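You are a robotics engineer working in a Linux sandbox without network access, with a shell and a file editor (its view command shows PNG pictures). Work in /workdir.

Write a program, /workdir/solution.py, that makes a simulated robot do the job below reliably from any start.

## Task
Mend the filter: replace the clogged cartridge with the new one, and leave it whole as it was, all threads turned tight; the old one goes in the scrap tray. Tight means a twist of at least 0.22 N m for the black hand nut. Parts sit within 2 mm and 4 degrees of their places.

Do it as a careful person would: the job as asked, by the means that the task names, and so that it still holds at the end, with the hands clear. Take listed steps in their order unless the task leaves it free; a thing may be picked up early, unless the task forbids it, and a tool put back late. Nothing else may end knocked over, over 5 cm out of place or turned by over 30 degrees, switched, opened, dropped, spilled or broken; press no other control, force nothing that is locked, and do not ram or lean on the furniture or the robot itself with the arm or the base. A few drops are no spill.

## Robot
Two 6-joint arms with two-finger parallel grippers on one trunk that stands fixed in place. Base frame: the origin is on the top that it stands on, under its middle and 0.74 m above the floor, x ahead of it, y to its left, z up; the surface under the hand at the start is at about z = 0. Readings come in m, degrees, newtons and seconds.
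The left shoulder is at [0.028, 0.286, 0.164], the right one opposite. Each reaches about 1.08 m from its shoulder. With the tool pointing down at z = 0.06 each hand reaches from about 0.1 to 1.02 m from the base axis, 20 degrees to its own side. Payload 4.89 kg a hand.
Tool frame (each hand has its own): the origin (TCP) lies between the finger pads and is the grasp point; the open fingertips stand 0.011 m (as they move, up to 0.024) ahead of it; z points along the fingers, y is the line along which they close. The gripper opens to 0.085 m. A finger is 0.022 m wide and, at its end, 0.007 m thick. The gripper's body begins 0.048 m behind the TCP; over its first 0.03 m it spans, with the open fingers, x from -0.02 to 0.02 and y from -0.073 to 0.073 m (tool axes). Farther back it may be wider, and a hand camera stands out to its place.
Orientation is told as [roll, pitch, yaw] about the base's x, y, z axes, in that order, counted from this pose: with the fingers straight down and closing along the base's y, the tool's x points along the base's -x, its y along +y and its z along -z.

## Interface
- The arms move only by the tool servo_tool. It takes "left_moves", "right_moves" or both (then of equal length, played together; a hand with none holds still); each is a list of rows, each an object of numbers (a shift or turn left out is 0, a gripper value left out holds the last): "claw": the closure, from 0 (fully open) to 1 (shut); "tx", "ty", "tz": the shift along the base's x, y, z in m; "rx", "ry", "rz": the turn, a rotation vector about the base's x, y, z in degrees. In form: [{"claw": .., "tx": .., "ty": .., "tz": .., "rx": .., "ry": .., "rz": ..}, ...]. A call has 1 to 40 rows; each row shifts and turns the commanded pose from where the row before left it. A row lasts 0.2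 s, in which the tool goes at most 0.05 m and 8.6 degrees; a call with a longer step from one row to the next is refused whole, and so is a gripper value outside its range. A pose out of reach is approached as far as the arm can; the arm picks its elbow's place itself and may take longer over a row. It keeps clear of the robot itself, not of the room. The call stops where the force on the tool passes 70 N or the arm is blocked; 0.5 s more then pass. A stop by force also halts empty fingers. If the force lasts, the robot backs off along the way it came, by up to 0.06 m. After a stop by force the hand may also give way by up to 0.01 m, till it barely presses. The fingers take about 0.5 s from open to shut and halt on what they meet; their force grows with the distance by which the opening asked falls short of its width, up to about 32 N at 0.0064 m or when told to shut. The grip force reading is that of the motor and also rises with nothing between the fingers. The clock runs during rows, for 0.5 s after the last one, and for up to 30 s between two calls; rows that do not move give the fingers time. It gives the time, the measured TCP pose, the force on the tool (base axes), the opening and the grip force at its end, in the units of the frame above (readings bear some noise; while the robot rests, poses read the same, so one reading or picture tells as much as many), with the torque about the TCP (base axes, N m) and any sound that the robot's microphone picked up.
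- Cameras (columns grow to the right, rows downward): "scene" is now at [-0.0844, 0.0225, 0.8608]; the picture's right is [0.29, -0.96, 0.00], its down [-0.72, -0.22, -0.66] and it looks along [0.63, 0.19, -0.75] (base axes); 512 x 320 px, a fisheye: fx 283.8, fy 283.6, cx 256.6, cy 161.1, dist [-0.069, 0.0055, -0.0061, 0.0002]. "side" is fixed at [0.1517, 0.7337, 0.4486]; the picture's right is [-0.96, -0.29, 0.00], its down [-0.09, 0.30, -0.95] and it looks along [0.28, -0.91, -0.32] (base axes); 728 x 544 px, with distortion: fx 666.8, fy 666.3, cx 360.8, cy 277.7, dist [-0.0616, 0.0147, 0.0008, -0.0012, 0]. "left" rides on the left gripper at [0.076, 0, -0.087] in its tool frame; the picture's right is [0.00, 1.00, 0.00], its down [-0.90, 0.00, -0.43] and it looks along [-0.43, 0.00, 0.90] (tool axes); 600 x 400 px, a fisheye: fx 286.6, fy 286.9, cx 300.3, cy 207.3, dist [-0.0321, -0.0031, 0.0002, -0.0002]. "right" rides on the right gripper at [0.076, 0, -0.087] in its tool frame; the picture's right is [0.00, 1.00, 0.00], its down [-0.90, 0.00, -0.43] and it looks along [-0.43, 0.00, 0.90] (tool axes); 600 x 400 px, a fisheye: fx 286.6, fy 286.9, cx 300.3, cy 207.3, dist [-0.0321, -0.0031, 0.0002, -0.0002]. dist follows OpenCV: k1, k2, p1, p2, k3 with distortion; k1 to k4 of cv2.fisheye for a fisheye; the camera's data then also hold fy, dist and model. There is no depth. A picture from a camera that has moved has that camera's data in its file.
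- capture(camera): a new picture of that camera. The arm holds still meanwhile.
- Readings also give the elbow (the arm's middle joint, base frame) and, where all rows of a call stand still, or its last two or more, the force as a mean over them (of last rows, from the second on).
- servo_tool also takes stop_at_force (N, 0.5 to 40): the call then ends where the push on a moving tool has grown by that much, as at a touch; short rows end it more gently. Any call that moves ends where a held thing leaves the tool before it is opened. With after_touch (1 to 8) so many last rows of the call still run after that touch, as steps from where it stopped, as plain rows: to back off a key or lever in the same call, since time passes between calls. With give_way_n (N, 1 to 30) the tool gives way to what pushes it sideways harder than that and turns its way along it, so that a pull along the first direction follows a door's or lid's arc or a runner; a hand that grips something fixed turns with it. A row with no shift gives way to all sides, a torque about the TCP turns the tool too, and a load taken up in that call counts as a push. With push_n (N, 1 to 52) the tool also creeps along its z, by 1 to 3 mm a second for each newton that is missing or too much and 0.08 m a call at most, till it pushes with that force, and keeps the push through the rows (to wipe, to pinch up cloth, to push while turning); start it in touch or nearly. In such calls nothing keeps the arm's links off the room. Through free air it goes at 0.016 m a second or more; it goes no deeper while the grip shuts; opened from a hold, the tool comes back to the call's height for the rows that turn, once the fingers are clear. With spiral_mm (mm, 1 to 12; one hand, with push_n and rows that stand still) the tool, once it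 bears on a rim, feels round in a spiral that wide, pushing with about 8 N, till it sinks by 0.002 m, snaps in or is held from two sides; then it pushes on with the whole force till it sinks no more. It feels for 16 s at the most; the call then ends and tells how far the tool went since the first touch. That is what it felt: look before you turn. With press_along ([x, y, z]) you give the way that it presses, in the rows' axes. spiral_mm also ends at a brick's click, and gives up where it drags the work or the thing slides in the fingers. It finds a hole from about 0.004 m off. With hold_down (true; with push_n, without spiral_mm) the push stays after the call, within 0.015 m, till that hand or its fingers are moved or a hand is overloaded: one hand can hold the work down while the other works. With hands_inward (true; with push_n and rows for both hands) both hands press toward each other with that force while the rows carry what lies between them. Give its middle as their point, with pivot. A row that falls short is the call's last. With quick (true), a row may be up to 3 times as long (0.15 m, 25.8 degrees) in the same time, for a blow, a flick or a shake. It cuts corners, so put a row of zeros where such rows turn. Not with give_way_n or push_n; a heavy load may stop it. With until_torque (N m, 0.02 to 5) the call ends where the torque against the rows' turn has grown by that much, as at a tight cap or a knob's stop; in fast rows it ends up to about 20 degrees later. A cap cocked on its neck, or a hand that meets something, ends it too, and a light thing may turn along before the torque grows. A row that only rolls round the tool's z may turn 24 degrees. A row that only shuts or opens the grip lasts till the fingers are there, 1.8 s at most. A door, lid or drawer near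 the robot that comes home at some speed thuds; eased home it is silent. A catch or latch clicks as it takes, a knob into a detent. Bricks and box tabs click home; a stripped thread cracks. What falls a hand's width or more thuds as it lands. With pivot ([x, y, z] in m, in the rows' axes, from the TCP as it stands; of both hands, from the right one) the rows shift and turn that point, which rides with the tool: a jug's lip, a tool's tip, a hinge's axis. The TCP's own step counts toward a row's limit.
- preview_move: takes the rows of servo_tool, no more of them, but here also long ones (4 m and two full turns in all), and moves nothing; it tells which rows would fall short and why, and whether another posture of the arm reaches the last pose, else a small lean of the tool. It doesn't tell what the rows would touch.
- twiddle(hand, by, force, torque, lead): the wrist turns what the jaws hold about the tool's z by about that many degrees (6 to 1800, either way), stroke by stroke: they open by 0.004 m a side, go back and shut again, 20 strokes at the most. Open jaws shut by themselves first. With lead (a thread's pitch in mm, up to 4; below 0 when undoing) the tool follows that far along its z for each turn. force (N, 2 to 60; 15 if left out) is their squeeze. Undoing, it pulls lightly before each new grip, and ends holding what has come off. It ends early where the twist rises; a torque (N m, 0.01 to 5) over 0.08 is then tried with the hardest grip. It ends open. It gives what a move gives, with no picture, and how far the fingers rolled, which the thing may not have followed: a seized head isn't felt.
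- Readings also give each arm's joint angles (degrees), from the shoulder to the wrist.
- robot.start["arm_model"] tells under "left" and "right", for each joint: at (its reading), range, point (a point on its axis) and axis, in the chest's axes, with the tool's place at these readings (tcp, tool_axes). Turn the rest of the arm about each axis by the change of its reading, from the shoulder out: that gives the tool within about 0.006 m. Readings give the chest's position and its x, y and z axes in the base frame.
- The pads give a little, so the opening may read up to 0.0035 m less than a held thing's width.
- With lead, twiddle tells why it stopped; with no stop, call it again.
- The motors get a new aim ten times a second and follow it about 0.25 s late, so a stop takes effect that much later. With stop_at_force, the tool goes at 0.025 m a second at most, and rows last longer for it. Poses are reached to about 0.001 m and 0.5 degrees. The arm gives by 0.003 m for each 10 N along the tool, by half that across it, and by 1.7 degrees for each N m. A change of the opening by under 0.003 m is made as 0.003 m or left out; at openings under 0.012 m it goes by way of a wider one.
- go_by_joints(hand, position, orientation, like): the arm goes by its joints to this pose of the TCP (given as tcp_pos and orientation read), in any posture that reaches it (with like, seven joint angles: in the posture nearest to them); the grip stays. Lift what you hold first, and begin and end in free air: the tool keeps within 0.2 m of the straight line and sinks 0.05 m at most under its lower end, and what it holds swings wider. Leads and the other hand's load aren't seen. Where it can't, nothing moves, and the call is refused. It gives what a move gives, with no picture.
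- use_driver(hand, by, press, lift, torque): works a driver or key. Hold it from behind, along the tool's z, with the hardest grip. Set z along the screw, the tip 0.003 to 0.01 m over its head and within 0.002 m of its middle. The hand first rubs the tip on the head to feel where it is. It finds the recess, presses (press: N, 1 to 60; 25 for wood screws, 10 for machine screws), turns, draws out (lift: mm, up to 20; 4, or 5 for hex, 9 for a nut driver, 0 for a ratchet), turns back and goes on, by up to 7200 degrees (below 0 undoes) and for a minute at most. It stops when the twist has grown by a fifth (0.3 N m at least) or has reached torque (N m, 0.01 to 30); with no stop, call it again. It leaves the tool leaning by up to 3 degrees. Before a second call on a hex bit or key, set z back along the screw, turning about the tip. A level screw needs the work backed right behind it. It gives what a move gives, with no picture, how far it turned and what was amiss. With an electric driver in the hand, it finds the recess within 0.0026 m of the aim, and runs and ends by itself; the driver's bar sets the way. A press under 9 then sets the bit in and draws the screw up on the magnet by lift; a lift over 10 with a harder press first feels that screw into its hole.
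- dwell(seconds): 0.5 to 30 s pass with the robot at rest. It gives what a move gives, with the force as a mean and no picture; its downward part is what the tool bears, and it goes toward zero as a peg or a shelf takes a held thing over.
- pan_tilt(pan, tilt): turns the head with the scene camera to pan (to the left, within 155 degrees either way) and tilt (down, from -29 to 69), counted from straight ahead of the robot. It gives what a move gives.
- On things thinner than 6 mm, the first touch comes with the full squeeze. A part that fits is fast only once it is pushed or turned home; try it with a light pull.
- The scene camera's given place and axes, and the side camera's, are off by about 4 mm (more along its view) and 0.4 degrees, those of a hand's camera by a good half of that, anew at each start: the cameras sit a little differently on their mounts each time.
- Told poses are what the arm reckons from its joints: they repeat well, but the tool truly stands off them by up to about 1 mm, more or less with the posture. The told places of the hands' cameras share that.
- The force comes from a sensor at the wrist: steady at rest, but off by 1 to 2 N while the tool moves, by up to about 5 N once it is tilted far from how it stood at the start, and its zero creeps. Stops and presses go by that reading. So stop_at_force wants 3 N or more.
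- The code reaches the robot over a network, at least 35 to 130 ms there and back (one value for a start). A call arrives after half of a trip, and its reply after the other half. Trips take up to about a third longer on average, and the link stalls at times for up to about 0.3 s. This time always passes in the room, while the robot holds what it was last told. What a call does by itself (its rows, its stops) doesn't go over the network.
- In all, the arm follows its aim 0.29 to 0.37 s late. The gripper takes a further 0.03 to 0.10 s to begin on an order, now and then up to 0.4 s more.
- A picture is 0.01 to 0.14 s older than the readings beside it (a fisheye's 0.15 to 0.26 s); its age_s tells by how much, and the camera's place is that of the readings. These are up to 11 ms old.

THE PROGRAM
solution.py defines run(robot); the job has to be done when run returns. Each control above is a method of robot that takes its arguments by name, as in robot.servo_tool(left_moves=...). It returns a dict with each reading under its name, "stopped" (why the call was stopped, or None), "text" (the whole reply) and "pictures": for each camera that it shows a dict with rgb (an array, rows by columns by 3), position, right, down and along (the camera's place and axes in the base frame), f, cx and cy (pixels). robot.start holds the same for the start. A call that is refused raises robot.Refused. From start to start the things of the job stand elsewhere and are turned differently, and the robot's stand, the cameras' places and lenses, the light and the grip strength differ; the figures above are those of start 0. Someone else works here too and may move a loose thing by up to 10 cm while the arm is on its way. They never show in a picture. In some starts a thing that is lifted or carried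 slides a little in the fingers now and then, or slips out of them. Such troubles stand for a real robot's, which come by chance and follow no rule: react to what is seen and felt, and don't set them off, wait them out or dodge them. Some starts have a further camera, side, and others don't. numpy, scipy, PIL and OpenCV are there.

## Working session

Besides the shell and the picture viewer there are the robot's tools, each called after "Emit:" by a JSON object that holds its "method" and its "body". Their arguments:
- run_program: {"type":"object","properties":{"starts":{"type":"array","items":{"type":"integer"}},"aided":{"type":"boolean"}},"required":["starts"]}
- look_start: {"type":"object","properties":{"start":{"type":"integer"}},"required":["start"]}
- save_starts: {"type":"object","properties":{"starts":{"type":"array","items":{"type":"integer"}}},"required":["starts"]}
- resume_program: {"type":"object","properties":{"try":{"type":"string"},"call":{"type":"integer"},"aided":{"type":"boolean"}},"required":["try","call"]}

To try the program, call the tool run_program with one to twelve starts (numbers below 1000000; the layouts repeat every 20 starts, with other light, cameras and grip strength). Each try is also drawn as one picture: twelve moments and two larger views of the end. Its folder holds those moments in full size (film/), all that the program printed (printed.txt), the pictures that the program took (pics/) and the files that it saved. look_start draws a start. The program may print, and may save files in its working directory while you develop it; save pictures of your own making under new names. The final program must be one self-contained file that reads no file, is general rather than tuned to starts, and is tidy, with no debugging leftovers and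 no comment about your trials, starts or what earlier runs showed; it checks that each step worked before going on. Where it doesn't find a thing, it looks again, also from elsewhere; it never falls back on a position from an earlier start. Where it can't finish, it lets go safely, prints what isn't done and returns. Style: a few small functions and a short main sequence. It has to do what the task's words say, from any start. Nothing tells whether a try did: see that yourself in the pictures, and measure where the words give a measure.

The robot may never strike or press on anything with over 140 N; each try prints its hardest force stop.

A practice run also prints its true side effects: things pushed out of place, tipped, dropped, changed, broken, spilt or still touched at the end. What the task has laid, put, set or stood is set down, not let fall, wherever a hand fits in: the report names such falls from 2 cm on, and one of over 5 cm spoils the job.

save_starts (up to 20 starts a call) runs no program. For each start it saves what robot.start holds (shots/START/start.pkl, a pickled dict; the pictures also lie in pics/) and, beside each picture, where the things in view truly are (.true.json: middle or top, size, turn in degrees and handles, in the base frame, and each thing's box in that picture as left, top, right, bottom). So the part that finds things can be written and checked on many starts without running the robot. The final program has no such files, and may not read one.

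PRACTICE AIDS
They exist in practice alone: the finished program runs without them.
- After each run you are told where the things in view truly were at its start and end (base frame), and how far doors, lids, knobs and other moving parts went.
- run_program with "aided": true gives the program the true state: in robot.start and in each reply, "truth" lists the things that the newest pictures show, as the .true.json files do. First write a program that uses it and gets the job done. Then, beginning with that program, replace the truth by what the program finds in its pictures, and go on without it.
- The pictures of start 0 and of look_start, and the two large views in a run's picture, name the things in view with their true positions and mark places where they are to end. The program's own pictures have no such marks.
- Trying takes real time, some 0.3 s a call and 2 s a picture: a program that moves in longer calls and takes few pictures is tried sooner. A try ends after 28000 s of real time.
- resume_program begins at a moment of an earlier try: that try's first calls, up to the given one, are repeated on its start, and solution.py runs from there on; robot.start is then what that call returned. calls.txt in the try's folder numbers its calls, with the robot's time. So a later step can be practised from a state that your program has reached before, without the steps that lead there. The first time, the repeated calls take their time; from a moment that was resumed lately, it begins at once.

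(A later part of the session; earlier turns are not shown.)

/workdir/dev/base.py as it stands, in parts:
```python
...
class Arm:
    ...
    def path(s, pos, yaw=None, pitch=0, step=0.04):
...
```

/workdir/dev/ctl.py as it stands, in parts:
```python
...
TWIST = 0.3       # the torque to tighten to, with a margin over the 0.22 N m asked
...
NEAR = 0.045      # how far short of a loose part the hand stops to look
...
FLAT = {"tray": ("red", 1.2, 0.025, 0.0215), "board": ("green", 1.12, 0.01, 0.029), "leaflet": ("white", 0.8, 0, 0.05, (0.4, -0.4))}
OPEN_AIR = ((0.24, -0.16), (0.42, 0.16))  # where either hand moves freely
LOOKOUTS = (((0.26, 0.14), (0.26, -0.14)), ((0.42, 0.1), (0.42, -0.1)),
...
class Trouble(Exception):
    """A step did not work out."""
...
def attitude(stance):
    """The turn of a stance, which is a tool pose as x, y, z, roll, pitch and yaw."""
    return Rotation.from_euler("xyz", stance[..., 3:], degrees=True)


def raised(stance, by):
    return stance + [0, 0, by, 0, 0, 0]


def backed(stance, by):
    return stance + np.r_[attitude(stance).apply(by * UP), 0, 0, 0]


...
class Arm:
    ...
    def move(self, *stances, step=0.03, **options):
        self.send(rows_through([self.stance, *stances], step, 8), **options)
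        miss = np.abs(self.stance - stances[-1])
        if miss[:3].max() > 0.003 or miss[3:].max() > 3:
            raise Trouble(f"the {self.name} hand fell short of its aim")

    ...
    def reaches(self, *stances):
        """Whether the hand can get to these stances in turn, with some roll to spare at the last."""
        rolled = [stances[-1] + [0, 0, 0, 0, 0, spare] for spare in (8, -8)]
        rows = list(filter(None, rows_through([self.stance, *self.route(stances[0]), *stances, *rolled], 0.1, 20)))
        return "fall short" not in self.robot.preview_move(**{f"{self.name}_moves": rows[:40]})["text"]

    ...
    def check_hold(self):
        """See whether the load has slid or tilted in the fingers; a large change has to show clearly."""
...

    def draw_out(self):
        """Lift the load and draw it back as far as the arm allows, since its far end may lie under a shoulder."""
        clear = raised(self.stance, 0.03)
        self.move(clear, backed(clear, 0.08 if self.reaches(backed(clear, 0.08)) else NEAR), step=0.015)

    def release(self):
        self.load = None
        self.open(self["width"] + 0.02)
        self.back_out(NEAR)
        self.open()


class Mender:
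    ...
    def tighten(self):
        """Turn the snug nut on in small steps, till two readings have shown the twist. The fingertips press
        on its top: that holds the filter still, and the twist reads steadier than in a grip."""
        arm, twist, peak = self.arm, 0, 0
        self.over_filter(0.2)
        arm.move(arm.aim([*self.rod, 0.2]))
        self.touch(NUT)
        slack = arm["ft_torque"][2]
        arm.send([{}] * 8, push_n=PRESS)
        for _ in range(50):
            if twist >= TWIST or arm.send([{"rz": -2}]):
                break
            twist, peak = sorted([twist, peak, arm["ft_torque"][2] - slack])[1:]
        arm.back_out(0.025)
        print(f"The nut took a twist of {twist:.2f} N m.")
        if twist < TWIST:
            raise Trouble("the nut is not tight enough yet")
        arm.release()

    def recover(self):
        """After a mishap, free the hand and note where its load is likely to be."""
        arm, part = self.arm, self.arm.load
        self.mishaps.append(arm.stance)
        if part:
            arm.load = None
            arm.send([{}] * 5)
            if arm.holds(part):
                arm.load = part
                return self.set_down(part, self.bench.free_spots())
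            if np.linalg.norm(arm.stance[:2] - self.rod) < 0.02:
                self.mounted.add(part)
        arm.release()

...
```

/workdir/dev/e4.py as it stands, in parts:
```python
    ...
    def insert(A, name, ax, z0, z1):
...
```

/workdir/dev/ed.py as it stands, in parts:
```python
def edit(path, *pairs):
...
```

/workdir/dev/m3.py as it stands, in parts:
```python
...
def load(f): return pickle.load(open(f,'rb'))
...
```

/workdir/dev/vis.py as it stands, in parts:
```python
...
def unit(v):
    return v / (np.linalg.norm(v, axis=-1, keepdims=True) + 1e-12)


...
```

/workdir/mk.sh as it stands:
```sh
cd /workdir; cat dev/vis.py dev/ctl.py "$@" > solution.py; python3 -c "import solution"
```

```bash
cd /workdir && for s in 203 212; do echo == $s; awk '/> tighten/{f=1} f' runs/027_start$s/log.txt | grep -v refine | sed -E 's/ +/ /g' | cut -c1-230; done
```

```text
== 203
 338 666.0 > tighten
 338 666.0 > over_filter
 341 670.6 match label 1.00 [265.0 36.0 10.0] ax (-176, 0) ERR [ 1.0 -0.0 -66.0] tilt 0
 342 672.6 > touch nut
 344 675.6 r 1 {'claw': 0.7} p [265.0 35.7 203.9] [0.3, 0.3, 50.2] F [0.9, -0.4, -0.5] T [0.04, 0.14, 0.01] w 0.0252 
 345 678.7 r 13 {'stop_at_force': 4} p [264.8 35.8 179.0] [-0.2, 0.1, 50.2] F [0.3, -0.3, 1.5] T [0.05, 0.06, 0.06] w 0.0252 stopped in row 13 (right hand): the force on the tool changed by as much as was asked
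 346 681.7 r 8 {} {'push_n': 42} p [264.0 36.3 179.2] [0.0, -0.1, 50.3] F [-7.0, -6.8, 40.4] T [0.02, 0.4, 0.02] w 0.0232 
 347 682.6 r 1 {'rz': -2} p [264.0 36.4 179.2] [0.0, -0.1, 48.5] F [-6.9, -6.2, 39.5] T [-0.09, 0.35, 0.14] w 0.0232 
 348 683.5 r 1 {'rz': -2} p [264.0 36.4 179.2] [0.0, 0.0, 46.6] F [-8.8, -9.2, 40.9] T [0.09, 0.46, 0.2] w 0.0232 
 349 684.3 r 1 {'rz': -2} p [264.0 36.3 179.2] [0.0, -0.1, 44.7] F [-8.9, -8.6, 40.2] T [0.01, 0.43, 0.23] w 0.0232 
 350 685.2 r 1 {'rz': -2} p [264.0 36.3 179.2] [0.0, -0.1, 42.9] F [-10.0, -8.6, 40.8] T [-0.01, 0.28, 0.25] w 0.0232 
 351 686.1 r 1 {'rz': -2} p [264.0 36.3 179.2] [0.0, 0.0, 40.9] F [-9.1, -9.3, 40.0] T [0.08, 0.38, 0.29] w 0.0232 
 352 687.0 r 1 {'rz': -2} p [264.0 36.3 179.2] [0.0, 0.0, 39.0] F [-8.7, -8.6, 40.2] T [0.02, 0.49, 0.34] w 0.0232 
 353 687.9 r 1 {'rz': -2} p [264.0 36.3 179.2] [0.0, 0.0, 37.1] F [-8.7, -8.8, 40.6] T [0.01, 0.45, 0.39] w 0.0232 
 354 689.3 r 1 {'rz': -2} p [264.3 36.8 179.2] [-0.4, 0.0, 35.0] F [0.9, -1.5, 3.5] T [0.1, -0.02, 0.02] w 0.0236 stopped in row 1 (right hand): the held thing left the tool; the commanded pose is now the measured one
 355 690.4 !! Trouble('the nut is not tight enough yet') [264.1 36.5 203.2 -0.4 -0.1 34.9] 
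 355 690.4 > recover
 356 691.5 r 1 {'claw': 0.4541} p [264.1 36.5 203.2] [-0.4, -0.1, 34.9] F [0.3, 0.1, -0.7] T [-0.02, 0.05, 0.0] w 0.0464 
 358 694.1 r 1 {'claw': 0.0} p [263.7 36.7 248.7] [-0.4, -0.1, 34.9] F [0.4, -0.4, 0.8] T [0.05, 0.05, 0.0] w 0.0852 
 358 694.1 > tighten
 358 694.1 > over_filter
 361 697.2 match label 1.00 [264.7 36.1 10.0] ax (-176, 0) ERR [ 0.7 0.1 -66.0] tilt 0
 362 699.3 > touch nut
 364 702.2 r 1 {'claw': 0.7} p [264.8 35.4 203.4] [-0.2, 0.2, 50.0] F [0.6, -0.2, -0.1] T [0.0, 0.09, 0.03] w 0.0256 
 365 705.2 r 12 {'stop_at_force': 4} p [264.4 36.0 179.2] [0.2, 0.1, 50.0] F [0.5, 0.5, 0.8] T [-0.05, 0.08, 0.05] w 0.0256 stopped in row 12 (right hand): the force on the tool changed by as much as was asked
 366 708.1 r 8 {} {'push_n': 42} p [263.7 36.9 178.4] [-0.1, -0.1, 50.3] F [-7.0, -9.0, 43.1] T [-0.26, 0.21, 0.01] w 0.0248 
 367 709.5 r 1 {'rz': -2} p [264.1 37.1 178.9] [-0.2, 0.1, 49.0] F [1.8, -1.5, 3.6] T [0.1, 0.12, 0.01] w 0.0223 stopped in row 1 (right hand): the held thing left the tool; the commanded pose is now the measured one
 368 710.6 !! Trouble('the nut is not tight enough yet') [264.4 36.7 203.4 -0.2 0.1 49.0] 
 368 710.6 > recover
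 369 711.7 r 1 {'claw': 0.4635} p [264.4 36.7 203.3] [-0.2, 0.1, 49.0] F [-0.3, 0.2, -0.6] T [-0.04, -0.03, 0.01] w 0.0456 
 371 714.2 r 1 {'claw': 0.0} p [264.1 36.5 248.0] [-0.2, 0.1, 49.0] F [-0.3, -0.5, -0.1] T [0.09, -0.04, 0.0] w 0.0852 
 371 714.2 > tighten
 371 714.2 > over_filter
 374 717.8 match label 1.00 [264.9 36.4 10.0] ax (-176, 0) ERR [ 0.9 0.4 -66.0] tilt 0
 375 719.9 > touch nut
 377 722.8 r 1 {'claw': 0.7} p [265.1 37.2 203.6] [-0.1, 0.2, 50.2] F [0.9, 0.1, 0.4] T [-0.02, 0.14, 0.02] w 0.0252 
 378 726.0 r 13 {'stop_at_force': 4} p [265.2 37.2 179.1] [0.3, 0.1, 50.2] F [-0.3, -0.4, 0.8] T [0.06, -0.06, 0.05] w 0.0252 stopped in row 13 (right hand): the force on the tool changed by as much as was asked
 379 728.2 r 8 {} {'push_n': 42} p [265.7 36.7 179.0] [0.0, -0.1, 50.2] F [-4.7, -12.3, 42.5] T [-0.21, 0.22, 0.06] w 0.0236 
 380 729.1 r 1 {'rz': -2} p [265.7 36.7 179.0] [0.0, -0.1, 49.3] F [-4.7, -12.2, 43.0] T [-0.24, 0.22, 0.41] w 0.0236 
 381 730.0 r 1 {'rz': -2} p [265.7 37.1 179.0] [-0.1, -0.1, 47.3] F [-3.9, -10.9, 42.6] T [-0.2, 0.3, 0.41] w 0.0236 
 382 731.0 r 2 p [264.6 36.5 186.9] [0.0, 0.0, 46.5] F [0.1, -0.9, 0.5] T [0.09, 0.01, 0.02] w 0.026 stopped in row 2 (right hand): the held thing left the tool; the commanded pose is now the measured one
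 383 732.1 r 1 {'claw': 0.4588} p [264.6 36.5 186.9] [0.0, 0.0, 46.5] F [0.2, -0.8, 0.3] T [0.07, 0.01, 0.01] w 0.046 
 385 734.5 r 1 {'claw': 0.0} p [264.6 36.4 231.9] [0.0, 0.0, 46.5] F [0.3, 0.0, 0.0] T [-0.02, 0.05, 0.02] w 0.0848 
 385 734.5 > scrap clogged cartridge
 385 734.5 > find_tray
 389 738.7 patch 1.118511627906977 (324.2376403808594, -190.37625122070312) [0.323, -0.19, 0.015]
 389 738.7 > locate clogged cartridge
 392 744.3 match clogged cartridge 0.82 [ 323.0 -190.0 50.1] ax [0.0 0.0] ERR [ 0.0 -1.0 -0.9] tilt 0
 393 745.4 r 1 {'claw': 0} p [ 322.2 -160.5 240.0] [0.1, -0.1, -113.6] F [0.5, -0.9, 0.9] T [0.1, 0.08, 0.02] w 0.0848 
 395 747.7 r 1 {'claw': 0.0} p [ 322.1 -160.4 285.2] [0.1, -0.1, -113.6] F [0.2, -0.5, -0.1] T [0.06, 0.05, 0.01] w 0.0848 
 396 752.0 END
== 212
 341 700.2 > tighten
 341 700.2 > over_filter
 344 705.0 match label 1.00 [349.5 -48.4 10.0] ax (159, 0) ERR [ -0.5 -0.4 -66.0] tilt 0
 345 707.4 > touch nut
 347 710.5 r 1 {'claw': 0.7} p [348.6 -47.5 203.5] [-0.2, -0.1, 35.7] F [0.6, -0.4, 0.3] T [0.07, 0.07, 0.02] w 0.0252 
 348 713.7 r 13 {'stop_at_force': 4} p [348.8 -47.5 179.2] [-0.2, -0.1, 35.7] F [1.0, -0.6, 1.7] T [0.13, 0.11, 0.05] w 0.0252 stopped in row 13 (right hand): the force on the tool changed by as much as was asked
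 349 716.1 r 8 {} {'push_n': 42} p [348.4 -47.0 179.2] [0.0, -0.2, 35.7] F [-7.0, -3.9, 42.2] T [-0.17, 0.26, -0.02] w 0.0241 
 350 717.0 r 1 {'rz': -2} p [348.4 -47.0 179.2] [0.0, -0.4, 33.9] F [-6.5, -4.0, 42.2] T [-0.09, 0.4, 0.15] w 0.0241 
 351 718.0 r 1 {'rz': -2} p [348.5 -47.0 179.2] [0.1, -0.3, 32.2] F [-7.0, -3.7, 42.3] T [-0.21, 0.18, 0.2] w 0.0241 
 352 719.0 r 1 {'rz': -2} p [348.6 -46.8 179.1] [0.1, -0.3, 30.0] F [-6.3, -4.1, 42.7] T [-0.15, 0.28, 0.21] w 0.0234 
 353 719.9 r 1 {'rz': -2} p [348.6 -46.8 179.1] [0.0, -0.4, 28.3] F [-6.6, -4.3, 42.7] T [-0.12, 0.36, 0.25] w 0.0234 
 354 720.9 r 1 {'rz': -2} p [349.0 -47.0 179.1] [0.1, -0.2, 26.2] F [-6.5, -4.1, 42.6] T [-0.23, 0.18, 0.31] w 0.0231 
 355 721.8 r 1 {'rz': -2} p [349.1 -47.0 179.1] [0.1, -0.3, 24.2] F [-6.1, -3.8, 42.6] T [-0.19, 0.27, 0.3] w 0.0231 
 356 722.8 r 1 {'rz': -2} p [349.3 -47.1 179.1] [0.1, -0.3, 22.5] F [-3.7, -4.6, 41.7] T [-0.18, 0.21, 0.38] w 0.0227 
 357 724.4 r 1 {'rz': -2} p [349.6 -47.0 179.2] [0.0, -0.1, 20.5] F [0.9, -0.8, 2.2] T [0.16, 0.12, 0.02] w 0.022 stopped in row 1 (right hand): the held thing left the tool; the commanded pose is now the measured one
 358 725.6 !! Trouble('the nut is not tight enough yet') [349.2 -47.1 203.8 0.0 -0.1 20.4] 
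 358 725.6 > recover
 359 726.8 r 1 {'claw': 0.46} p [349.2 -47.1 203.8] [0.0, -0.1, 20.4] F [0.9, -0.4, -0.4] T [0.06, 0.11, 0.0] w 0.0458 
 361 729.5 r 1 {'claw': 0.0} p [349.4 -47.2 248.3] [0.0, -0.1, 20.4] F [0.4, -0.2, 0.3] T [0.07, 0.03, 0.0] w 0.0847 
 361 729.5 > tighten
 361 729.5 > over_filter
 364 733.2 match label 1.00 [349.4 -48.5 10.0] ax (160, 0) ERR [ -0.6 -0.5 -66.0] tilt 0
 365 735.8 > touch nut
 367 738.9 r 1 {'claw': 0.7} p [348.5 -48.2 203.5] [0.1, 0.2, 35.8] F [0.6, -1.0, 0.3] T [0.17, 0.05, 0.0] w 0.0259 
 368 742.0 r 13 {'stop_at_force': 4} p [348.6 -48.3 179.1] [-0.3, -0.1, 35.8] F [0.5, -0.6, 1.0] T [0.1, 0.06, 0.03] w 0.0259 stopped in row 13 (right hand): the force on the tool changed by as much as was asked
 369 744.4 r 8 {} {'push_n': 42} p [348.3 -48.1 179.0] [-0.1, -0.4, 35.8] F [-10.7, -4.1, 43.9] T [0.0, 0.39, -0.02] w 0.0245 
 370 746.2 r 1 {'rz': -2} p [349.1 -48.2 179.2] [0.0, -0.1, 34.5] F [1.4, -0.6, 2.5] T [0.15, 0.13, 0.03] w 0.0224 stopped in row 1 (right hand): the held thing left the tool; the commanded pose is now the measured one
 371 747.3 !! Trouble('the nut is not tight enough yet') [348.8 -48.3 204.3 0.0 -0.1 34.5] 
 371 747.3 > recover
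 372 748.5 r 1 {'claw': 0.4647} p [348.8 -48.3 204.2] [0.0, -0.1, 34.5] F [0.3, -0.9, 0.4] T [0.16, 0.02, 0.0] w 0.0455 
 374 751.0 r 1 {'claw': 0.0} p [348.8 -48.4 248.2] [0.0, -0.1, 34.5] F [0.8, -0.4, 0.4] T [0.09, 0.08, 0.01] w 0.0851 
 374 751.0 > tighten
 374 751.0 > over_filter
 377 754.9 match label 1.00 [349.6 -48.6 10.0] ax (159, 0) ERR [ -0.4 -0.6 -66.0] tilt 0
 378 757.5 > touch nut
 380 760.6 r 1 {'claw': 0.7} p [348.0 -48.0 204.0] [-0.1, -0.3, 35.4] F [0.6, -0.9, 0.3] T [0.15, 0.05, 0.02] w 0.0252 
 381 763.8 r 13 {'stop_at_force': 4} p [349.3 -48.0 179.0] [0.0, -0.2, 36.0] F [0.7, -0.7, 2.0] T [0.12, 0.07, 0.03] w 0.0252 stopped in row 13 (right hand): the force on the tool changed by as much as was asked
 382 766.2 r 8 {} {'push_n': 42} p [348.9 -47.5 178.9] [0.0, -0.2, 36.0] F [-6.5, -3.4, 40.3] T [-0.1, 0.29, 0.03] w 0.0241 
 383 767.1 r 1 {'rz': -2} p [349.5 -47.9 179.0] [0.0, -0.2, 34.6] F [-6.8, -4.8, 40.3] T [-0.05, 0.48, 0.31] w 0.0227 
 384 768.1 r 1 {'rz': -2} p [350.0 -47.9 179.1] [-0.1, -0.2, 32.5] F [-6.6, -4.2, 42.4] T [-0.06, 0.2, 0.43] w 0.0227 
 385 769.6 r 1 {'rz': -2} p [350.5 -48.0 179.2] [-0.1, 0.0, 30.6] F [0.9, -0.6, 2.4] T [0.14, 0.07, 0.03] w 0.022 stopped in row 1 (right hand): the held thing left the tool; the commanded pose is now the measured one
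 386 770.7 !! Trouble('the nut is not tight enough yet') [350.4 -48.2 203.9 -0.1 0.0 30.6] 
 386 770.7 > recover
 387 772.1 r 1 {'claw': 0.4682} p [350.4 -48.1 203.8] [-0.1, 0.0, 30.6] F [0.9, -1.3, 0.5] T [0.21, 0.11, 0.0] w 0.0451 
 389 775.0 r 1 {'claw': 0.0} p [350.3 -48.1 248.5] [-0.1, 0.0, 30.6] F [0.3, -1.0, 0.2] T [0.18, 0.01, 0.0] w 0.0851 
 389 775.0 > tighten
 389 775.0 > over_filter
 392 778.9 match label 1.00 [349.5 -48.6 10.0] ax (159, 0) ERR [ -0.5 -0.6 -66.0] tilt 0
 393 781.6 > touch nut
 395 784.7 r 1 {'claw': 0.7} p [348.8 -48.0 203.7] [-0.3, 0.1, 35.7] F [0.6, -0.6, 0.3] T [0.12, 0.04, 0.01] w 0.0252 
 396 787.9 r 13 {'stop_at_force': 4} p [349.2 -47.8 179.0] [-0.3, 0.1, 35.7] F [0.6, -0.5, 1.3] T [0.09, 0.06, 0.01] w 0.0252 stopped in row 13 (right hand): the force on the tool changed by as much as was asked
 397 790.2 r 8 {} {'push_n': 42} p [349.0 -47.7 178.9] [-0.1, -0.4, 35.7] F [-7.3, -6.5, 40.7] T [-0.2, 0.33, 0.03] w 0.0241 
 398 791.2 r 1 {'rz': -2} p [349.3 -47.7 179.0] [0.0, -0.2, 34.4] F [-6.9, -7.4, 39.9] T [-0.1, 0.27, 0.37] w 0.0234 
 399 792.2 r 1 {'rz': -2} p [349.6 -47.7 179.0] [0.0, -0.2, 32.6] F [-6.7, -7.2, 40.9] T [-0.14, 0.29, 0.44] w 0.0227 
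 400 793.2 r 2 p [348.6 -48.0 186.8] [0.0, -0.1, 31.8] F [0.2, -1.1, -0.1] T [0.19, 0.01, 0.0] w 0.0259 stopped in row 2 (right hand): the held thing left the tool; the commanded pose is now the measured one
 401 794.4 r 1 {'claw': 0.46} p [348.8 -48.2 186.6] [0.0, -0.1, 31.8] F [0.6, -1.3, 0.1] T [0.21, 0.06, 0.02] w 0.0458 
 403 796.9 r 1 {'claw': 0.0} p [348.6 -48.3 232.1] [0.0, -0.1, 31.8] F [0.9, -0.7, 0.3] T [0.14, 0.1, 0.02] w 0.0851 
 403 796.9 > scrap clogged cartridge
 403 796.9 > find_tray
 407 801.1 patch 1.118511627906977 (317.0799865722656, -247.55999755859375) [0.317, -0.247, 0.015]
 407 801.1 > locate clogged cartridge
 410 806.1 match clogged cartridge 0.84 [ 315.8 -247.1 49.4] ax [0.0 0.0] ERR [-1.2 -1.1 -1.6] tilt 0
 411 807.3 r 1 {'claw': 0} p [ 317.0 -160.0 239.3] [-0.1, 0.1, -87.5] F [0.5, -0.6, 0.9] T [0.12, 0.03, 0.02] w 0.0851 
 413 809.8 r 1 {'claw': 0.0} p [ 316.5 -160.2 284.5] [-0.1, 0.1, -87.5] F [0.7, -0.7, -0.1] T [0.13, 0.04, 0.01] w 0.0851 
 414 813.8 END
```

```bash
cd /workdir && sed -n 345,375p runs/027_start214/log.txt | grep -v refine | cut -c1-230; cat dev/drop.py; cat dev/ed.py
```

```text
 260  494.2    preview: (row 5: the arm would meet the other arm; short by 0.024 m and 13.0 de
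 261  494.2    > take_up bell
 262  496.6     r 1 {'claw': 0.1294}  p [240.0 160.2 240.1] [0.0, -0.1, 158.6] F [1.4, 0.1, 0.1] T [-0.01, 0.19, 0.01] w 0.0739 
 264  505.6     r 25  {'stop_at_force': 6} p [167.1 173.2  75.3] [-0.1, 0.0, 95.8] F [1.1, 0.2, 0.2] T [-0.04, 0.15, 0.01] w 0.0739 
 266  506.6     match bell 0.59 [163.4 197.5  26.8] ax (99, 3) ERR [ 0.4  1.5 -2.2] tilt 90
 268  511.6     r 10  {'stop_at_force': 6} p [166.5 167.1  27.3] [-0.1, 0.0, 95.8] F [1.3, 0.7, 0.3] T [-0.12, 0.2, 0.02] w 0.0739 
 270  512.6     match bell 0.77 [163.3 197.2  29.2] ax (103, 0) ERR [0.3 1.2 0.2] tilt 90
 271  514.8     r 1 {'claw': 1}  p [166.5 167.0  27.6] [0.0, 0.1, 95.8] F [1.3, -0.2, 3.8] T [-0.21, 0.26, 0.0] w 0.0576 
 273  517.8    r 10   p [167.7 166.1 135.6] [-0.3, 0.9, 95.5] F [3.7, -1.0, -5.4] T [-0.47, 0.06, -0.13] w 0.0569 the left upper arm leant on something, up to 7 N
 273  517.8    > set_down bell
 275  517.8     preview: (row 8: the arm would meet the robot's body; short by 0.0 m and 8.0 de
 277  517.8     preview: (row 3: the arm would meet the other arm; short by 0.003 m and 6.0 deg
 280  521.4     r 9   p [163.8  94.8  68.9] [0.3, -0.4, 59.9] F [1.3, 1.0, -0.9] T [-0.18, 0.22, 0.02] w 0.0569 the left upper arm leant on something, up to 5 N
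 281  523.0     r 3  {'stop_at_force': 6} p [164.5  93.7  57.7] [0.0, 0.0, 60.0] F [0.9, 0.9, -0.1] T [-0.07, 0.12, 0.01] w 0.0569 
 283  524.0     hold bell [0.26, 0.31, 0.3, 0.3, 0.21, 0.24, 0.47, 0.47, 0.35, 0.26] [30.4  0.0  1.9] [57.3  0.0] -> [35.0 -0.2  7.9] [57.3  0.0] | [182.2 123.9  65.6] ax (60, 0) ERR [ 3.2  6.9 18.6] tilt 115

# ---- practice only: let a carried part fall ----
_D = {}
_send = Arm.send
def _dropping(self, rows, **o):
    if 'rng' not in _D:
        _D['rng'] = np.random.default_rng(int(abs(self.robot.start['left_tcp_pos'][0] * 1e4 + self.robot.start['left_contact_force'][0] * 1e6)) + SEED)
        _D['left'] = {p: _D['rng'].uniform(0.1, 0.6 if p in (NUT, BELL) else 0.36) for p in DROPS}
    part = self.load
    if part in _D['left'] and not o:
        for i, r in enumerate(rows):
            _D['left'][part] -= np.linalg.norm([r.get(k, 0) for k in ('tx', 'ty', 'tz')])
            if _D['left'][part] < 0:
                del _D['left'][part]
                self.load = None
                _send(self, rows[:i + 1]); 
                tilt = _D['rng'].normal(0, 2, 2).clip(-5, 5).tolist()
                if self.stance[2] > 0.19 + part.height * 0.8: _send(self, [{'rx': tilt[0], 'ry': tilt[1]}] * 3)
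                _send(self, [{'claw': 0}]); _send(self, [{}] * 4); _send(self, [{'tz': 0.03}, {'claw': 1}])
                _log('DROP', part.name, self.stance[:3] * 1000); print('DROP', part.name)
                self.load = part
                return _send(self, [{}])
    return _send(self, rows, **o)
Arm.send = _dropping
DROPS = (NUT, BELL, OLD, NEW); SEED = 0
def edit(path, *pairs):
    s = open(path).read()
    for a, b in zip(pairs[::2], pairs[1::2]):
        if isinstance(a, tuple):
            i = s.index(a[0]); j = s.index(a[1], i + 1); s = s[:i] + b + s[j:]
        else:
            assert s.count(a) == 1, (s.count(a), a)
            s = s.replace(a, b)
    open(path, 'w').write(s)
```

```bash
cd /workdir && cp dev/ctl.py dev/ctl_027.py && python3 - <<'E'
import sys; sys.path.insert(0,'dev')
from ed import edit
edit('dev/ctl.py',
 ("    def draw_out(self):", "    def release(self):"),
'''    def draw_out(self):
        """Lift the load and draw it back, and aside too if it would rise against a shoulder."""
        clear = raised(self.stance, 0.03)
        back = backed(clear, 0.08 if self.reaches(backed(clear, 0.08)) else NEAR)
        away = (back[:3] + attitude(back).apply(self.hold[0]))[:2] - np.copysign(SHOULDER, (1, back[1]))
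        aside = np.r_[unit(away) * max(0.09 + self.load.height / 2 - np.linalg.norm(away), 0), 0, 0, 0, 0]
        self.move(clear, clear + aside, back + aside, step=0.015)

''',
"OPEN_AIR = (", "SHOULDER = (0.085, 0.26)                  # where a parked arm's shoulder overhangs the table\nOPEN_AIR = (",
'''                arm.load = part
                return self.set_down''', '''                arm.load = part
                arm.check_hold()
                return self.set_down''',
'''        print(f"The nut took a twist of {twist:.2f} N m.")
        if twist < TWIST:
            raise Trouble("the nut is not tight enough yet")
''', '''        if twist < TWIST:
            raise Trouble("the nut has not yet shown that it is tight")
        print(f"The nut took a twist of {twist:.2f} N m.")
''')
E
sh mk.sh dev/hooks.py; cat dev/vis.py
```

```text
"""Mend the water filter: nut and bell off, clogged cartridge to the scrap tray, new one in, bell on, nut tight."""
from contextlib import suppress
from dataclasses import dataclass
from functools import lru_cache

import cv2
import numpy as np
from scipy.ndimage import map_coordinates
from scipy.optimize import least_squares
from scipy.spatial.transform import Rotation

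UP = np.array([0.0, 0.0, 1.0])
TABLE = ((0.02, -0.45), (0.62, 0.48))  # the corners of the work area, between the arms
SURE, LIKELY = 0.53, 0.42  # how well a part has to match: from close by, and where a closer look or a grip follows


@dataclass(frozen=True)
class Part:
    """A round part. Its pose is a pair: its middle, and its axis (up when it is fitted)."""
    name: str
    height: float
    radius: float
    grip: float   # the TCP's place above the middle when the part is held from the top
    seat: float   # the middle's height on the filter
    edges: tuple  # (colour, shape, place along the axis, radius, end), see outline()

    @property
    def span(self):
        """How wide the fingers open for it."""
        return 2 * self.radius + 0.016


CAPS = tuple(("blue", shape, end * z, r, end) for end in (1, -1)
             for shape, z, r in (("rim", 0.0468, 0.0208), ("seam", 0.041, 0.0206), ("bore", 0.047, 0.0075)))
NEW = Part("new cartridge", 0.094, 0.021, 0.035, 0.079, CAPS)
OLD = Part("clogged cartridge", 0.094, 0.021, 0.035, 0.079, CAPS)
BAND = 0.007  # the width of the bell's blue band
BELL = Part("bell", 0.102, 0.029, 0.033, 0.083, (
    ("misty", "rim", 0.046, 0.029, 1), ("misty", "side", -0.035, 0.029, 0.045), ("stripe", "ring", -0.039, 0.0292, 1),
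    ("blue", "band", -0.039 - BAND / 2, 0.0292, 1), ("blue", "band", -0.039 + BAND / 2, 0.0292, -1)))
NUT = Part("nut", 0.021, 0.019, 0.0155, 0.1445, (
    ("dark", "rim", 0.010, 0.0188, 1), ("dark", "rim", -0.0025, 0.0188, -1),
    ("dark", "side", -0.0025, 0.0188, 0.010), ("dark", "bore", -0.0105, 0.0095, -1)))
# The head is told by its foot plate and label; its axis lies in the plate and points to the label.
LABEL = Part("label", 0.110, 0.060, 0.0, 0.010, (("blue", "oblong", 0.0484, 0.035, 0.0047),))
HEAD = Part("filter head", 0.110, 0.060, 0.0, 0.010, LABEL.edges + (("faint", "oblong", 0, 0.060, 0.055),))
# The contrast of a clear edge: of something blue or dark, a thin blue stripe, a faint edge either way round, clear plastic.
CLEAR_EDGE = {"blue": 0.12, "dark": 0.12, "stripe": 0.06, "faint": 0.06, "misty": 0.04}


def unit(v):
    return v / (np.linalg.norm(v, axis=-1, keepdims=True) + 1e-12)


def grid(low, high, step):
    return np.mgrid[low[0]:high[0]:step, low[1]:high[1]:step].reshape(2, -1).T


def lifted(points, z):
    return np.c_[points[:, :2], np.full(len(points), z)]


class View:
    """A fisheye picture with its camera; mount corrects the camera's told place (m) and turn (rad)."""

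    def __init__(self, picture, mount=np.zeros(6), rows=None):
        self.picture = picture
        self.remount(mount)
        rgb = cv2.GaussianBlur(picture["rgb"].astype(np.float32), (0, 0), 0.7) + 10
        grey = rgb[(rgb.max(axis=2) < 1.3 * rgb.min(axis=2)) & (rgb.min(axis=2) > 50)]
        rgb /= np.median(grey / grey.mean(axis=1, keepdims=True), axis=0) * np.percentile(rgb, 70)
        r, g, b = np.moveaxis(rgb[:rows], 2, 0)
        self.tint = {"red": r / g * np.minimum(b / g, 1), "green": g / np.maximum(r, b), "blue": b / np.maximum(r, g),
                     "brown": r / g, "white": b * np.minimum(b / r, 1) ** 2}
        self.shade = {"blue": b - (r + g) / 2, "dark": -rgb[:rows].max(axis=2), "stripe": np.log(b ** 0.5 / r),
                      "faint": np.log(r + g + b), "misty": cv2.GaussianBlur(np.log(b / r), (0, 0), 0.7)}

    def remount(self, mount):
        axes = np.array([self.picture[k] for k in ("right", "down", "along")])
        self.eye = self.picture["position"] + mount[:3] @ axes
        self.axes = Rotation.from_rotvec(mount[3:]).as_matrix() @ axes

    def project(self, points):
        """The rows and columns at which the points show."""
        x, y, z = np.moveaxis((points - self.eye) @ self.axes.T, -1, 0)
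        off = np.hypot(x, y) + 1e-9
        angle = np.arctan2(off, z)
        lens = self.picture
        scale = np.where(angle < 1.05, angle * np.polyval([*lens["dist"][::-1], 1], angle ** 2), 100) / off
        return np.array([lens["fy"] * scale * y + lens["cy"], lens["f"] * scale * x + lens["cx"]])

    def sample(self, image, points):
        return map_coordinates(image, self.project(points), order=1, cval=np.nan)

    def shows(self, points):
        return np.isfinite(self.sample(self.shade["dark"], points))

    def contrast(self, colour, points, step):
        """How clearly an edge runs through the points, with its colour on the side of the step; 1 is clear."""
        if colour == "misty":  # the tint tells where clear plastic is, but its edges are sharper in brightness
            colour = "faint"

        def shade(steps):
            return self.sample(self.shade[colour], points + steps * step)
        change = shade(0) - np.maximum(shade(3), shade(-3)) if colour == "stripe" else shade(1) - shade(-1)
        return np.nan_to_num(np.abs(change) if colour == "faint" else change) / CLEAR_EDGE[colour]

    @lru_cache(maxsize=6)
    def edge_map(self, colour, slack):
        """For each of 16 directions, how clear an edge facing that way lies within slack pixels, in percent."""
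        image, ways = self.shade[colour], np.float32(np.arange(16) * np.pi / 8)
        if colour == "stripe":
            shifts = np.round(3 * np.c_[np.sin(ways), np.cos(ways)]).astype(int)
            change = image - [np.maximum(np.roll(image, by, (0, 1)), np.roll(image, -by, (0, 1))) for by in shifts]
        else:
            down, right = (cv2.Sobel(image, cv2.CV_32F, *order, scale=0.25) for order in ((0, 1), (1, 0)))
            facing = np.cos(np.arctan2(down, right) - ways[:, None, None])
            change = np.hypot(down, right) * ((np.abs(facing) if colour == "faint" else facing) > 0.93)
        if colour == "blue":
            change *= cv2.dilate(self.tint["blue"], np.ones((5, 5))) > 1.08
        clears = np.uint8(np.clip(100 / CLEAR_EDGE[colour] * change, 0, 100))
        disc = cv2.getStructuringElement(cv2.MORPH_ELLIPSE, (2 * slack + 1,) * 2)
        return np.array([cv2.blur(cv2.dilate(clear, disc), (3, 3)) for clear in clears])


def outline(part, centre, axis, view, count):
    """Points on a part's edges, for one pose or many. Yields for each edge: its colour, the points,
    a step of one pixel across the edge into the colour, and which points are in sight.
    A rim bounds an end face, a bore pierces it, a seam is a cap's inner edge, a side is the wall's silhouette from z to end.
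    A band on clear plastic shows all round: by its two edges where it is over 4 pixels wide, else as one ring."""
    centre, axis = centre[..., None, :], axis[..., None, :]
    height = np.sum((view.eye - centre) * axis, -1, keepdims=True)
    out = view.eye - centre - height * axis
    front, flank = unit(out), np.cross(axis, unit(out))
    turn = (np.arange(count)[:, None] + 0.5) * 2 * np.pi / count
    for colour, shape, z, r, end in part.edges:
        graze = np.minimum(r / np.linalg.norm(out, axis=-1, keepdims=True), 1)
        if shape == "side":
            radial = graze * front + np.sign(np.sin(turn)) * np.sqrt(1 - graze ** 2) * flank
            seen = (graze < 0.8) & ((end - z) / np.hypot(1, height * graze / r) > 0.009)
            z, along, inward = z + (end - z) * np.abs(turn / np.pi - 1), axis, -radial
        elif shape == "oblong":
            cos, sin, beside = np.cos(turn), np.sin(turn), np.cross(UP, axis)
            size, long = np.maximum(np.abs(cos), np.abs(sin)), np.abs(cos) > np.abs(sin)
            z, radial = z + end * cos / size, beside * sin / size
            along, inward, seen = np.where(long, beside, axis), np.where(long, -cos * axis, -radial), True
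        else:
            radial = np.cos(turn) * front + np.sin(turn) * flank
            along, wall, face = np.cross(axis, radial), np.cos(turn) > graze, end * (height - z) > 0
            pixels = BAND * r * np.abs(np.cos(turn) / graze - 1) * view.picture["f"] / ((r / graze) ** 2 + (height - z) ** 2)
            inward, seen = {"rim": (-radial - end * axis, wall ^ face), "seam": (end * axis, wall),
                            "bore": (radial, end * (height - z) * graze > 0.4 * r),
                            "band": (end * axis, pixels > 4), "ring": (radial, (1 < pixels) & (pixels <= 4))}[shape]
        points = centre + z * axis + r * radial
        ray = points - view.eye
        step = unit(np.cross(ray, along)) * np.linalg.norm(ray, axis=-1, keepdims=True) / view.picture["f"]
        step *= np.sign(np.sum(step * inward, -1, keepdims=True))
        yield colour, points, step, np.broadcast_to(seen, points.shape)[..., 0]


def trace(view, part, centre, axis, span):
    """Find a part's edges up to span pixels from where its pose puts them. Gives a row for each point:
    its place along the axis, its offset from it, the plane through the eye that holds the edge, and its weight."""
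    rows = []
    shifts = np.arange(-span, span + 0.01, 0.25)
    for colour, points, step, seen in outline(part, centre, axis, view, 48):
        points, step = points[seen], step[seen]
        clear = view.contrast(colour, points[:, None] + shifts[:, None] * step[:, None], step[:, None])
        best = np.argmax(clear * np.exp(-0.5 * (shifts / span) ** 2), axis=1)
        weight = np.clip(clear[np.arange(len(best)), best], 0, 1) * (np.abs(shifts[best]) < span)
        ray = points - view.eye
        plane = unit(np.cross(np.cross(step, ray), ray + shifts[best, None] * step))
        z = (points - centre) @ axis
        rows.append(np.c_[z, points - centre - np.outer(z, axis), plane @ view.axes.T, weight][view.shows(points)])
    return np.vstack(rows)


def misfit(view, traced, centre, axis):
    """By how many pixels a part in this pose misses the traced edges."""
    radial = traced[:, 1:4] - np.outer(traced[:, 1:4] @ axis, axis)
    rays = unit((centre + np.outer(traced[:, 0], axis) + radial - view.eye) @ view.axes.T)
    return np.sum(rays * traced[:, 4:7], axis=1) * view.picture["f"]


def fit(views, part, pose_of, spread, spans):
    """Adjust the numbers that pose_of() turns into a pose, each within about its spread, till the part's
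    edges match the views. Gives these numbers and the share of the outline that was found."""
    x = np.zeros(len(spread))
    for span in spans:
        pose = pose_of(x * spread)
        traces = [trace(view, part, *pose, span) for view in views]
        weights = np.vstack(traces)[:, 7]

        def misses(x):
            pose = pose_of(x * spread)
            return np.concatenate([misfit(view, traced, *pose) for view, traced in zip(views, traces)])

        def cost(x):
            miss = misses(x) * 4 / span
            return np.r_[weights * np.sign(miss) * np.sqrt(np.log1p(miss ** 2)), x]
        x = least_squares(cost, x, method="lm", ftol=1e-4).x
    return x * spread, np.sum(weights * (np.abs(misses(x)) < 1)) / max(len(weights), 40)


def refine(views, part, pose, shift, lean, frame=np.eye(3)):
    """The part's pose near the given one, and the share of its outline that was found.
    It may shift and lean by about so much along the frame's axes."""
    def pose_of(x):
        return pose[0] + frame @ x[:3], unit(pose[1] + frame @ x[3:])
    x, share = fit(views, part, pose_of, np.r_[np.ones(3) * shift, np.ones(3) * lean], (6, 3, 2))
    return pose_of(x), share


def likeness(views, part, centres, axes, step):
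    """For many poses about step apart, how much of the part's outline the views show."""
    score, total = 0, 0
    for view in views:
        slack = int(0.7 * step * view.picture["f"] / np.linalg.norm(centres - view.eye, axis=1).min() + 1)
        for colour, points, across, seen in outline(part, centres, axes, view, 16):
            at = view.project(points)
            way = np.round(np.arctan2(*(view.project(points + across) - at)) * 8 / np.pi) % 16
            clear = map_coordinates(view.edge_map(colour, slack), [way, *at], order=0, cval=40) / 100
            score, total = score + np.sum(clear * seen, axis=1), total + np.sum(seen, axis=1)
    return score / total


def candidates(views, part, centres, axes, step, count=4):
    """The likeliest few of all pairs of these middles and axes."""
    centres = centres[np.any([view.shows(centres) for view in views], axis=0)]
    if part.edges[0][0] == "blue":
        for view in views:
            gap = cv2.distanceTransform(np.uint8(view.tint["blue"] < 1.12), cv2.DIST_L2, 3)
            reach = 0.6 * part.height * view.picture["f"] / np.linalg.norm(centres - view.eye, axis=1)
            centres = centres[~(view.sample(gap, centres) > reach)]
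    if not len(centres):
        return
    scores = np.array([likeness(views, part, centres, axis, step) for axis in axes])
    for _ in range(count):
        a, c = np.unravel_index(np.argmax(scores), scores.shape)
        yield centres[c], axes[a]
        scores[np.ix_(axes @ axes[a] > 0.8, np.linalg.norm(centres - centres[c], axis=1) < 0.02)] = 0


def resting_match(views, part, poses):
    """The best match among poses in which the part stands or lies, and how well it matches, from 0 to 1."""
    turn = 0.1 * is_lying(poses[0])
    loose = part not in (HEAD, LABEL)
    shift, lean = (0.01, 0.01, 0.002 * loose), (turn, turn, 0.2 * turn * loose)
    pose, share = max((refine(views, part, pose, shift, lean) for pose in poses), key=lambda match: match[1])
    return pose, np.sqrt(share * likeness(views, part, pose[0][None], pose[1], 0.003)[0]) * plausibility(views, part, pose)


def is_lying(pose):
    return abs(pose[1][2]) < 0.7


def is_upright(pose):
    return pose[1][2] > 0.7


def plausibility(views, part, pose):
    """Check what the outline doesn't tell: only the clogged cartridge is brown, and the nut's brass hub is its underside."""
    centre, axis = pose

    def mostly(colour, least, spots):
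        tints = np.array([view.sample(view.tint[colour], points) for view, points in zip(views, spots)])
        return np.mean(tints > least) > np.mean(tints <= least)
    if part.edges is CAPS:
        core = centre + np.outer(np.linspace(-0.03, 0.03, 20), axis)
        pleats = [core + 0.02 * unit(np.cross(axis, np.cross(view.eye - centre, axis))) for view in views]
        return mostly("brown", 1.2, pleats) == (part is OLD)
    if part is NUT:
        hub = centre + (0.002 * level_axes(360) - 0.007 * axis if is_lying(pose) else 0.007 * level_axes(360) + 0.01 * UP)
        brass = not mostly("blue", 0.75, [hub] * len(views))
        return 0.8 + 0.15 * brass if is_lying(pose) else brass != is_upright(pose)
    return 1


def sight(views, part, pose, least=SURE):
    """The pose of a resting part close to the given pose, or None where it isn't there."""
    centres = pose[0] + lifted(grid((-0.012, -0.012), (0.013, 0.013), 0.003), 0)
    pose, quality = resting_match(views, part, [pose, *candidates(views, part, centres, pose[1][None], 0.003, 2)])
    return pose if quality > least else None


def search(views, part, places):
    """Poses about these places in which the part seems to rest, the likeliest first."""
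    standing, lying = part.height / 2 + 0.004, part.radius + 0.003
    if part is HEAD:
        postures = [(part.seat, level_axes(360))]
    elif part.edges is CAPS:
        postures = [(standing, UP[None]), (lying, level_axes(180)), (lying + 0.015, unit(level_axes(360) + 0.35 * UP))]
    else:
        postures = [(standing, UP[None]), (standing, -UP[None]), (lying, level_axes(360))]
    matches = [resting_match(views, part, [pose]) for z, axes in postures
               for pose in candidates(views, part, lifted(places, z), axes, 0.006)]
    poses = []
    for pose, quality in sorted(matches, key=lambda match: -match[1]):
        if quality > LIKELY and all(np.linalg.norm(pose[0] - other[0]) > 0.015 for other in poses):
            poses.append(pose)
    return poses


def level_axes(span, step=10):
    angles = np.radians(np.arange(0, span, step))
    return np.c_[np.cos(angles), np.sin(angles), 0 * angles]


def patch(views, colour, least, z, area, near=TABLE[0]):
    """The points, at height z, of the coloured patch that all views agree on and that is nearest to this area."""
    points = lifted(grid(near, TABLE[1], 0.004), z)
    tints = np.array([view.sample(view.tint[colour], points) for view in views])
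    mask = np.any(tints > least, axis=0) & ~np.any(tints <= least, axis=0)
    mask = cv2.morphologyEx(np.uint8(mask).reshape(len(set(points[:, 0])), -1), cv2.MORPH_CLOSE, np.ones((3, 3)))
    hulls = [cv2.convexHull(c) for c in cv2.findContours(mask, cv2.RETR_EXTERNAL, cv2.CHAIN_APPROX_SIMPLE)[0]]
    errors = [abs(cv2.contourArea(hull) * 0.004 ** 2 / area - 1) for hull in hulls]
    if min(errors, default=1) > 0.9:
        return points[:0]
    return points[cv2.fillConvexPoly(0 * mask, hulls[np.argmin(errors)], 1).ravel() > 0]
```

Emit:
{"method": "run_program", "body": {"starts": [208,214,201,204,210,200], "aided": true}}

```text
start 208: the program ran to its end; ended at 794 s after 495 calls; force stops 0; side effects: none; picture: runs/028_start208/film.png
truly, at the start (base frame, m): water filter head middle [0.411, 0.025, 0.076], turned -123.0 degrees; new cartridge middle [0.248, 0.099, 0.021], turned -4.0 degrees; clear filter bell middle [0.411, 0.025, 0.083], turned -123.0 degrees; black hand nut middle [0.411, 0.025, 0.144], turned -123.0 degrees; clogged cartridge middle [0.411, 0.025, 0.079], turned -123.0 degrees; scrap tray top [0.37, -0.205, 0.003], turned -107.0 degrees; water filter leaflet middle [0.618, 0.138, 0.133], turned -92.0 degrees; scrap tray middle [0.37, -0.205, 0.015], turned -107.0 degrees; tall coffee glass middle [0.485, -0.57, 0.066], turned -90.0 degrees; small green board middle [0.337, 0.252, 0.005], turned -96.0 degrees
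truly, at the end (base frame, m): 
Setback: the new cartridge slipped out of the fingers.
Setback: the right hand fell short of its aim.
Setback: the right hand fell short of its aim.
The nut took a twist of 0.33 N m.
The filter is mended.

start 214: the program ran to its end; ended at 867 s after 457 calls; force stops 0; side effects: none; picture: runs/028_start214/film.png
truly, at the start (base frame, m): water filter head middle [0.339, -0.053, 0.076], turned -67.0 degrees; new cartridge middle [0.284, 0.135, 0.057], turned -38.0 degrees; clear filter bell middle [0.339, -0.053, 0.083], turned -67.0 degrees; black hand nut middle [0.339, -0.053, 0.144], turned -67.0 degrees; clogged cartridge middle [0.339, -0.053, 0.079], turned -67.0 degrees; scrap tray top [0.338, -0.28, 0.003], turned -76.0 degrees; water filter leaflet middle [0.606, -0.032, 0.133], turned -91.0 degrees; small green board middle [0.354, 0.156, 0.005], turned -89.0 degrees; tall coffee glass middle [0.485, -0.67, 0.066], turned -90.0 degrees
truly, at the end (base frame, m): water filter head middle [0.339, -0.052, 0.076], turned -67.0 degrees; new cartridge middle [0.339, -0.053, 0.079], turned 5.0 degrees; clear filter bell middle [0.339, -0.052, 0.083], turned 117.0 degrees; black hand nut middle [0.339, -0.052, 0.145], turned 148.0 degrees; clogged cartridge middle [0.337, -0.278, 0.051], turned -60.0 degrees; scrap tray top [0.338, -0.28, 0.003], turned -76.0 degrees
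truly, parts that move: cake box back wall turns from 90 (shut) to 0 (open) degrees: -0 at the start, -0 to -0 on the way, -0 at the end; cake box left back ear turns from 90 (shut) to 0 (open) degrees: 0 at the start, 0 to 0 on the way, 0 at the end; cake box left lid wing turns from 90 (shut) to 0 (open) degrees: 0 at the start, 0 to 0 on the way, 0 at the end; cake box right back ear turns from 90 (shut) to 0 (open) degrees: 0 at the start, 0 to 0 on the way, 0 at the end; cake box lid turns from 90 (shut) to 0 (open) degrees: 0 at the start, 0 to 0 on the way, 0 at the end; cake box right lid wing turns from 90 (shut) to 0 (open) degrees: 0 at the start, 0 to 0 on the way, 0 at the end
Setback: the nut has not yet shown that it is tight.
Setback: the nut has not yet shown that it is tight.
The nut took a twist of 0.37 N m.
The filter is mended.

start 201: the program ran to its end; ended at 693 s after 355 calls; force stops 0; side effects: none; picture: runs/028_start201/film.png
truly, at the start (base frame, m): water filter head middle [0.356, -0.036, 0.076], turned -138.0 degrees; new cartridge middle [0.271, 0.211, 0.057], turned -55.0 degrees; clear filter bell middle [0.356, -0.036, 0.083], turned -138.0 degrees; black hand nut middle [0.356, -0.036, 0.144], turned -138.0 degrees; clogged cartridge middle [0.356, -0.036, 0.079], turned -138.0 degrees; scrap tray top [0.312, -0.25, 0.003], turned -110.0 degrees; water filter leaflet middle [0.568, 0.058, 0.133], turned -91.0 degrees; small green board middle [0.313, 0.219, 0.005], turned -89.0 degrees; scrap tray middle [0.312, -0.25, 0.015], turned -110.0 degrees
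truly, at the end (base frame, m): water filter head middle [0.356, -0.036, 0.076], turned -138.0 degrees; new cartridge middle [0.356, -0.036, 0.079], turned -162.0 degrees; clear filter bell middle [0.356, -0.035, 0.083], turned -107.0 degrees; black hand nut middle [0.356, -0.036, 0.145], turned -80.0 degrees; clogged cartridge middle [0.312, -0.25, 0.051], turned -91.0 degrees; scrap tray top [0.312, -0.25, 0.003], turned -110.0 degrees
The nut took a twist of 0.33 N m.
The filter is mended.

start 204: the program ran to its end; ended at 708 s after 358 calls; force stops 0; side effects: none; picture: runs/028_start204/film.png
truly, at the start (base frame, m): water filter head middle [0.208, -0.032, 0.076], turned -111.0 degrees; new cartridge middle [0.215, 0.195, 0.057], turned 139.0 degrees; clear filter bell middle [0.208, -0.032, 0.083], turned -111.0 degrees; black hand nut middle [0.208, -0.032, 0.144], turned -111.0 degrees; clogged cartridge middle [0.208, -0.032, 0.079], turned -111.0 degrees; scrap tray top [0.286, -0.22, 0.003], turned -103.0 degrees; water filter leaflet middle [0.551, 0.04, 0.133], turned -85.0 degrees; scrap tray middle [0.286, -0.22, 0.015], turned -103.0 degrees
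truly, at the end (base frame, m): water filter head middle [0.208, -0.032, 0.076], turned -111.0 degrees; new cartridge middle [0.208, -0.031, 0.079], turned -34.0 degrees; clear filter bell middle [0.209, -0.031, 0.083], turned 71.0 degrees; black hand nut middle [0.208, -0.032, 0.145], turned -28.0 degrees; clogged cartridge middle [0.285, -0.219, 0.051], turned -120.0 degrees; scrap tray top [0.286, -0.22, 0.003], turned -103.0 degrees
The nut took a twist of 0.31 N m.
The filter is mended.

start 210: the program ran to its end; ended at 980 s after 552 calls; force stops 0; side effects: none; picture: runs/028_start210/film.png
truly, at the start (base frame, m): water filter head middle [0.395, 0.056, 0.076], turned -62.0 degrees; new cartridge middle [0.205, 0.255, 0.02], turned -91.0 degrees; clear filter bell middle [0.395, 0.056, 0.083], turned -62.0 degrees; black hand nut middle [0.395, 0.056, 0.144], turned -62.0 degrees; clogged cartridge middle [0.395, 0.056, 0.079], turned -62.0 degrees; scrap tray top [0.349, -0.196, 0.003], turned -102.0 degrees; water filter leaflet middle [0.6, 0.156, 0.133], turned -88.0 degrees; scrap tray middle [0.349, -0.196, 0.015], turned -102.0 degrees; small green board middle [0.365, 0.266, 0.005], turned -90.0 degrees
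truly, at the end (base frame, m): water filter head middle [0.396, 0.057, 0.076], turned -62.0 degrees; new cartridge middle [0.396, 0.056, 0.079], turned 42.0 degrees; clear filter bell middle [0.396, 0.057, 0.083], turned 151.0 degrees; black hand nut middle [0.396, 0.057, 0.145], turned -136.0 degrees; clogged cartridge middle [0.349, -0.198, 0.051], turned -51.0 degrees; scrap tray top [0.349, -0.196, 0.003], turned -102.0 degrees; water filter leaflet middle [0.6, 0.156, 0.133], turned -88.0 degrees; tall coffee glass middle [0.485, -0.57, 0.066], turned -90.0 degrees
Setback: the new cartridge slipped out of the fingers.
Setback: the new cartridge slipped out of the fingers.
Setback: the bell is no longer under the hand.
Setback: the nut has not yet shown that it is tight.
Setback: the nut has not yet shown that it is tight.
The nut took a twist of 0.38 N m.
The filter is mended.

start 200: the program ran to its end; ended at 742 s after 387 calls; force stops 0; side effects: none; picture: runs/028_start200/film.png
truly, at the start (base frame, m): water filter head middle [0.34, -0.03, 0.076], turned -120.0 degrees; new cartridge middle [0.286, 0.186, 0.057], turned -109.0 degrees; clear filter bell middle [0.34, -0.03, 0.083], turned -120.0 degrees; black hand nut middle [0.34, -0.03, 0.144], turned -120.0 degrees; clogged cartridge middle [0.34, -0.03, 0.079], turned -120.0 degrees; scrap tray top [0.304, -0.216, 0.003], turned -91.0 degrees; water filter leaflet middle [0.565, 0.012, 0.133], turned -92.0 degrees; tall coffee glass middle [0.435, -0.62, 0.066], turned -90.0 degrees; small green board middle [0.297, 0.189, 0.005], turned -97.0 degrees
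truly, at the end (base frame, m): water filter head middle [0.34, -0.03, 0.076], turned -120.0 degrees; new cartridge middle [0.34, -0.03, 0.079], turned 162.0 degrees; clear filter bell middle [0.339, -0.03, 0.083], turned 29.0 degrees; black hand nut middle [0.34, -0.03, 0.145], turned -123.0 degrees; clogged cartridge middle [0.303, -0.213, 0.051], turned -120.0 degrees; scrap tray top [0.304, -0.216, 0.003], turned -91.0 degrees
Setback: the nut has not yet shown that it is tight.
The nut took a twist of 0.34 N m.
The filter is mended.
```

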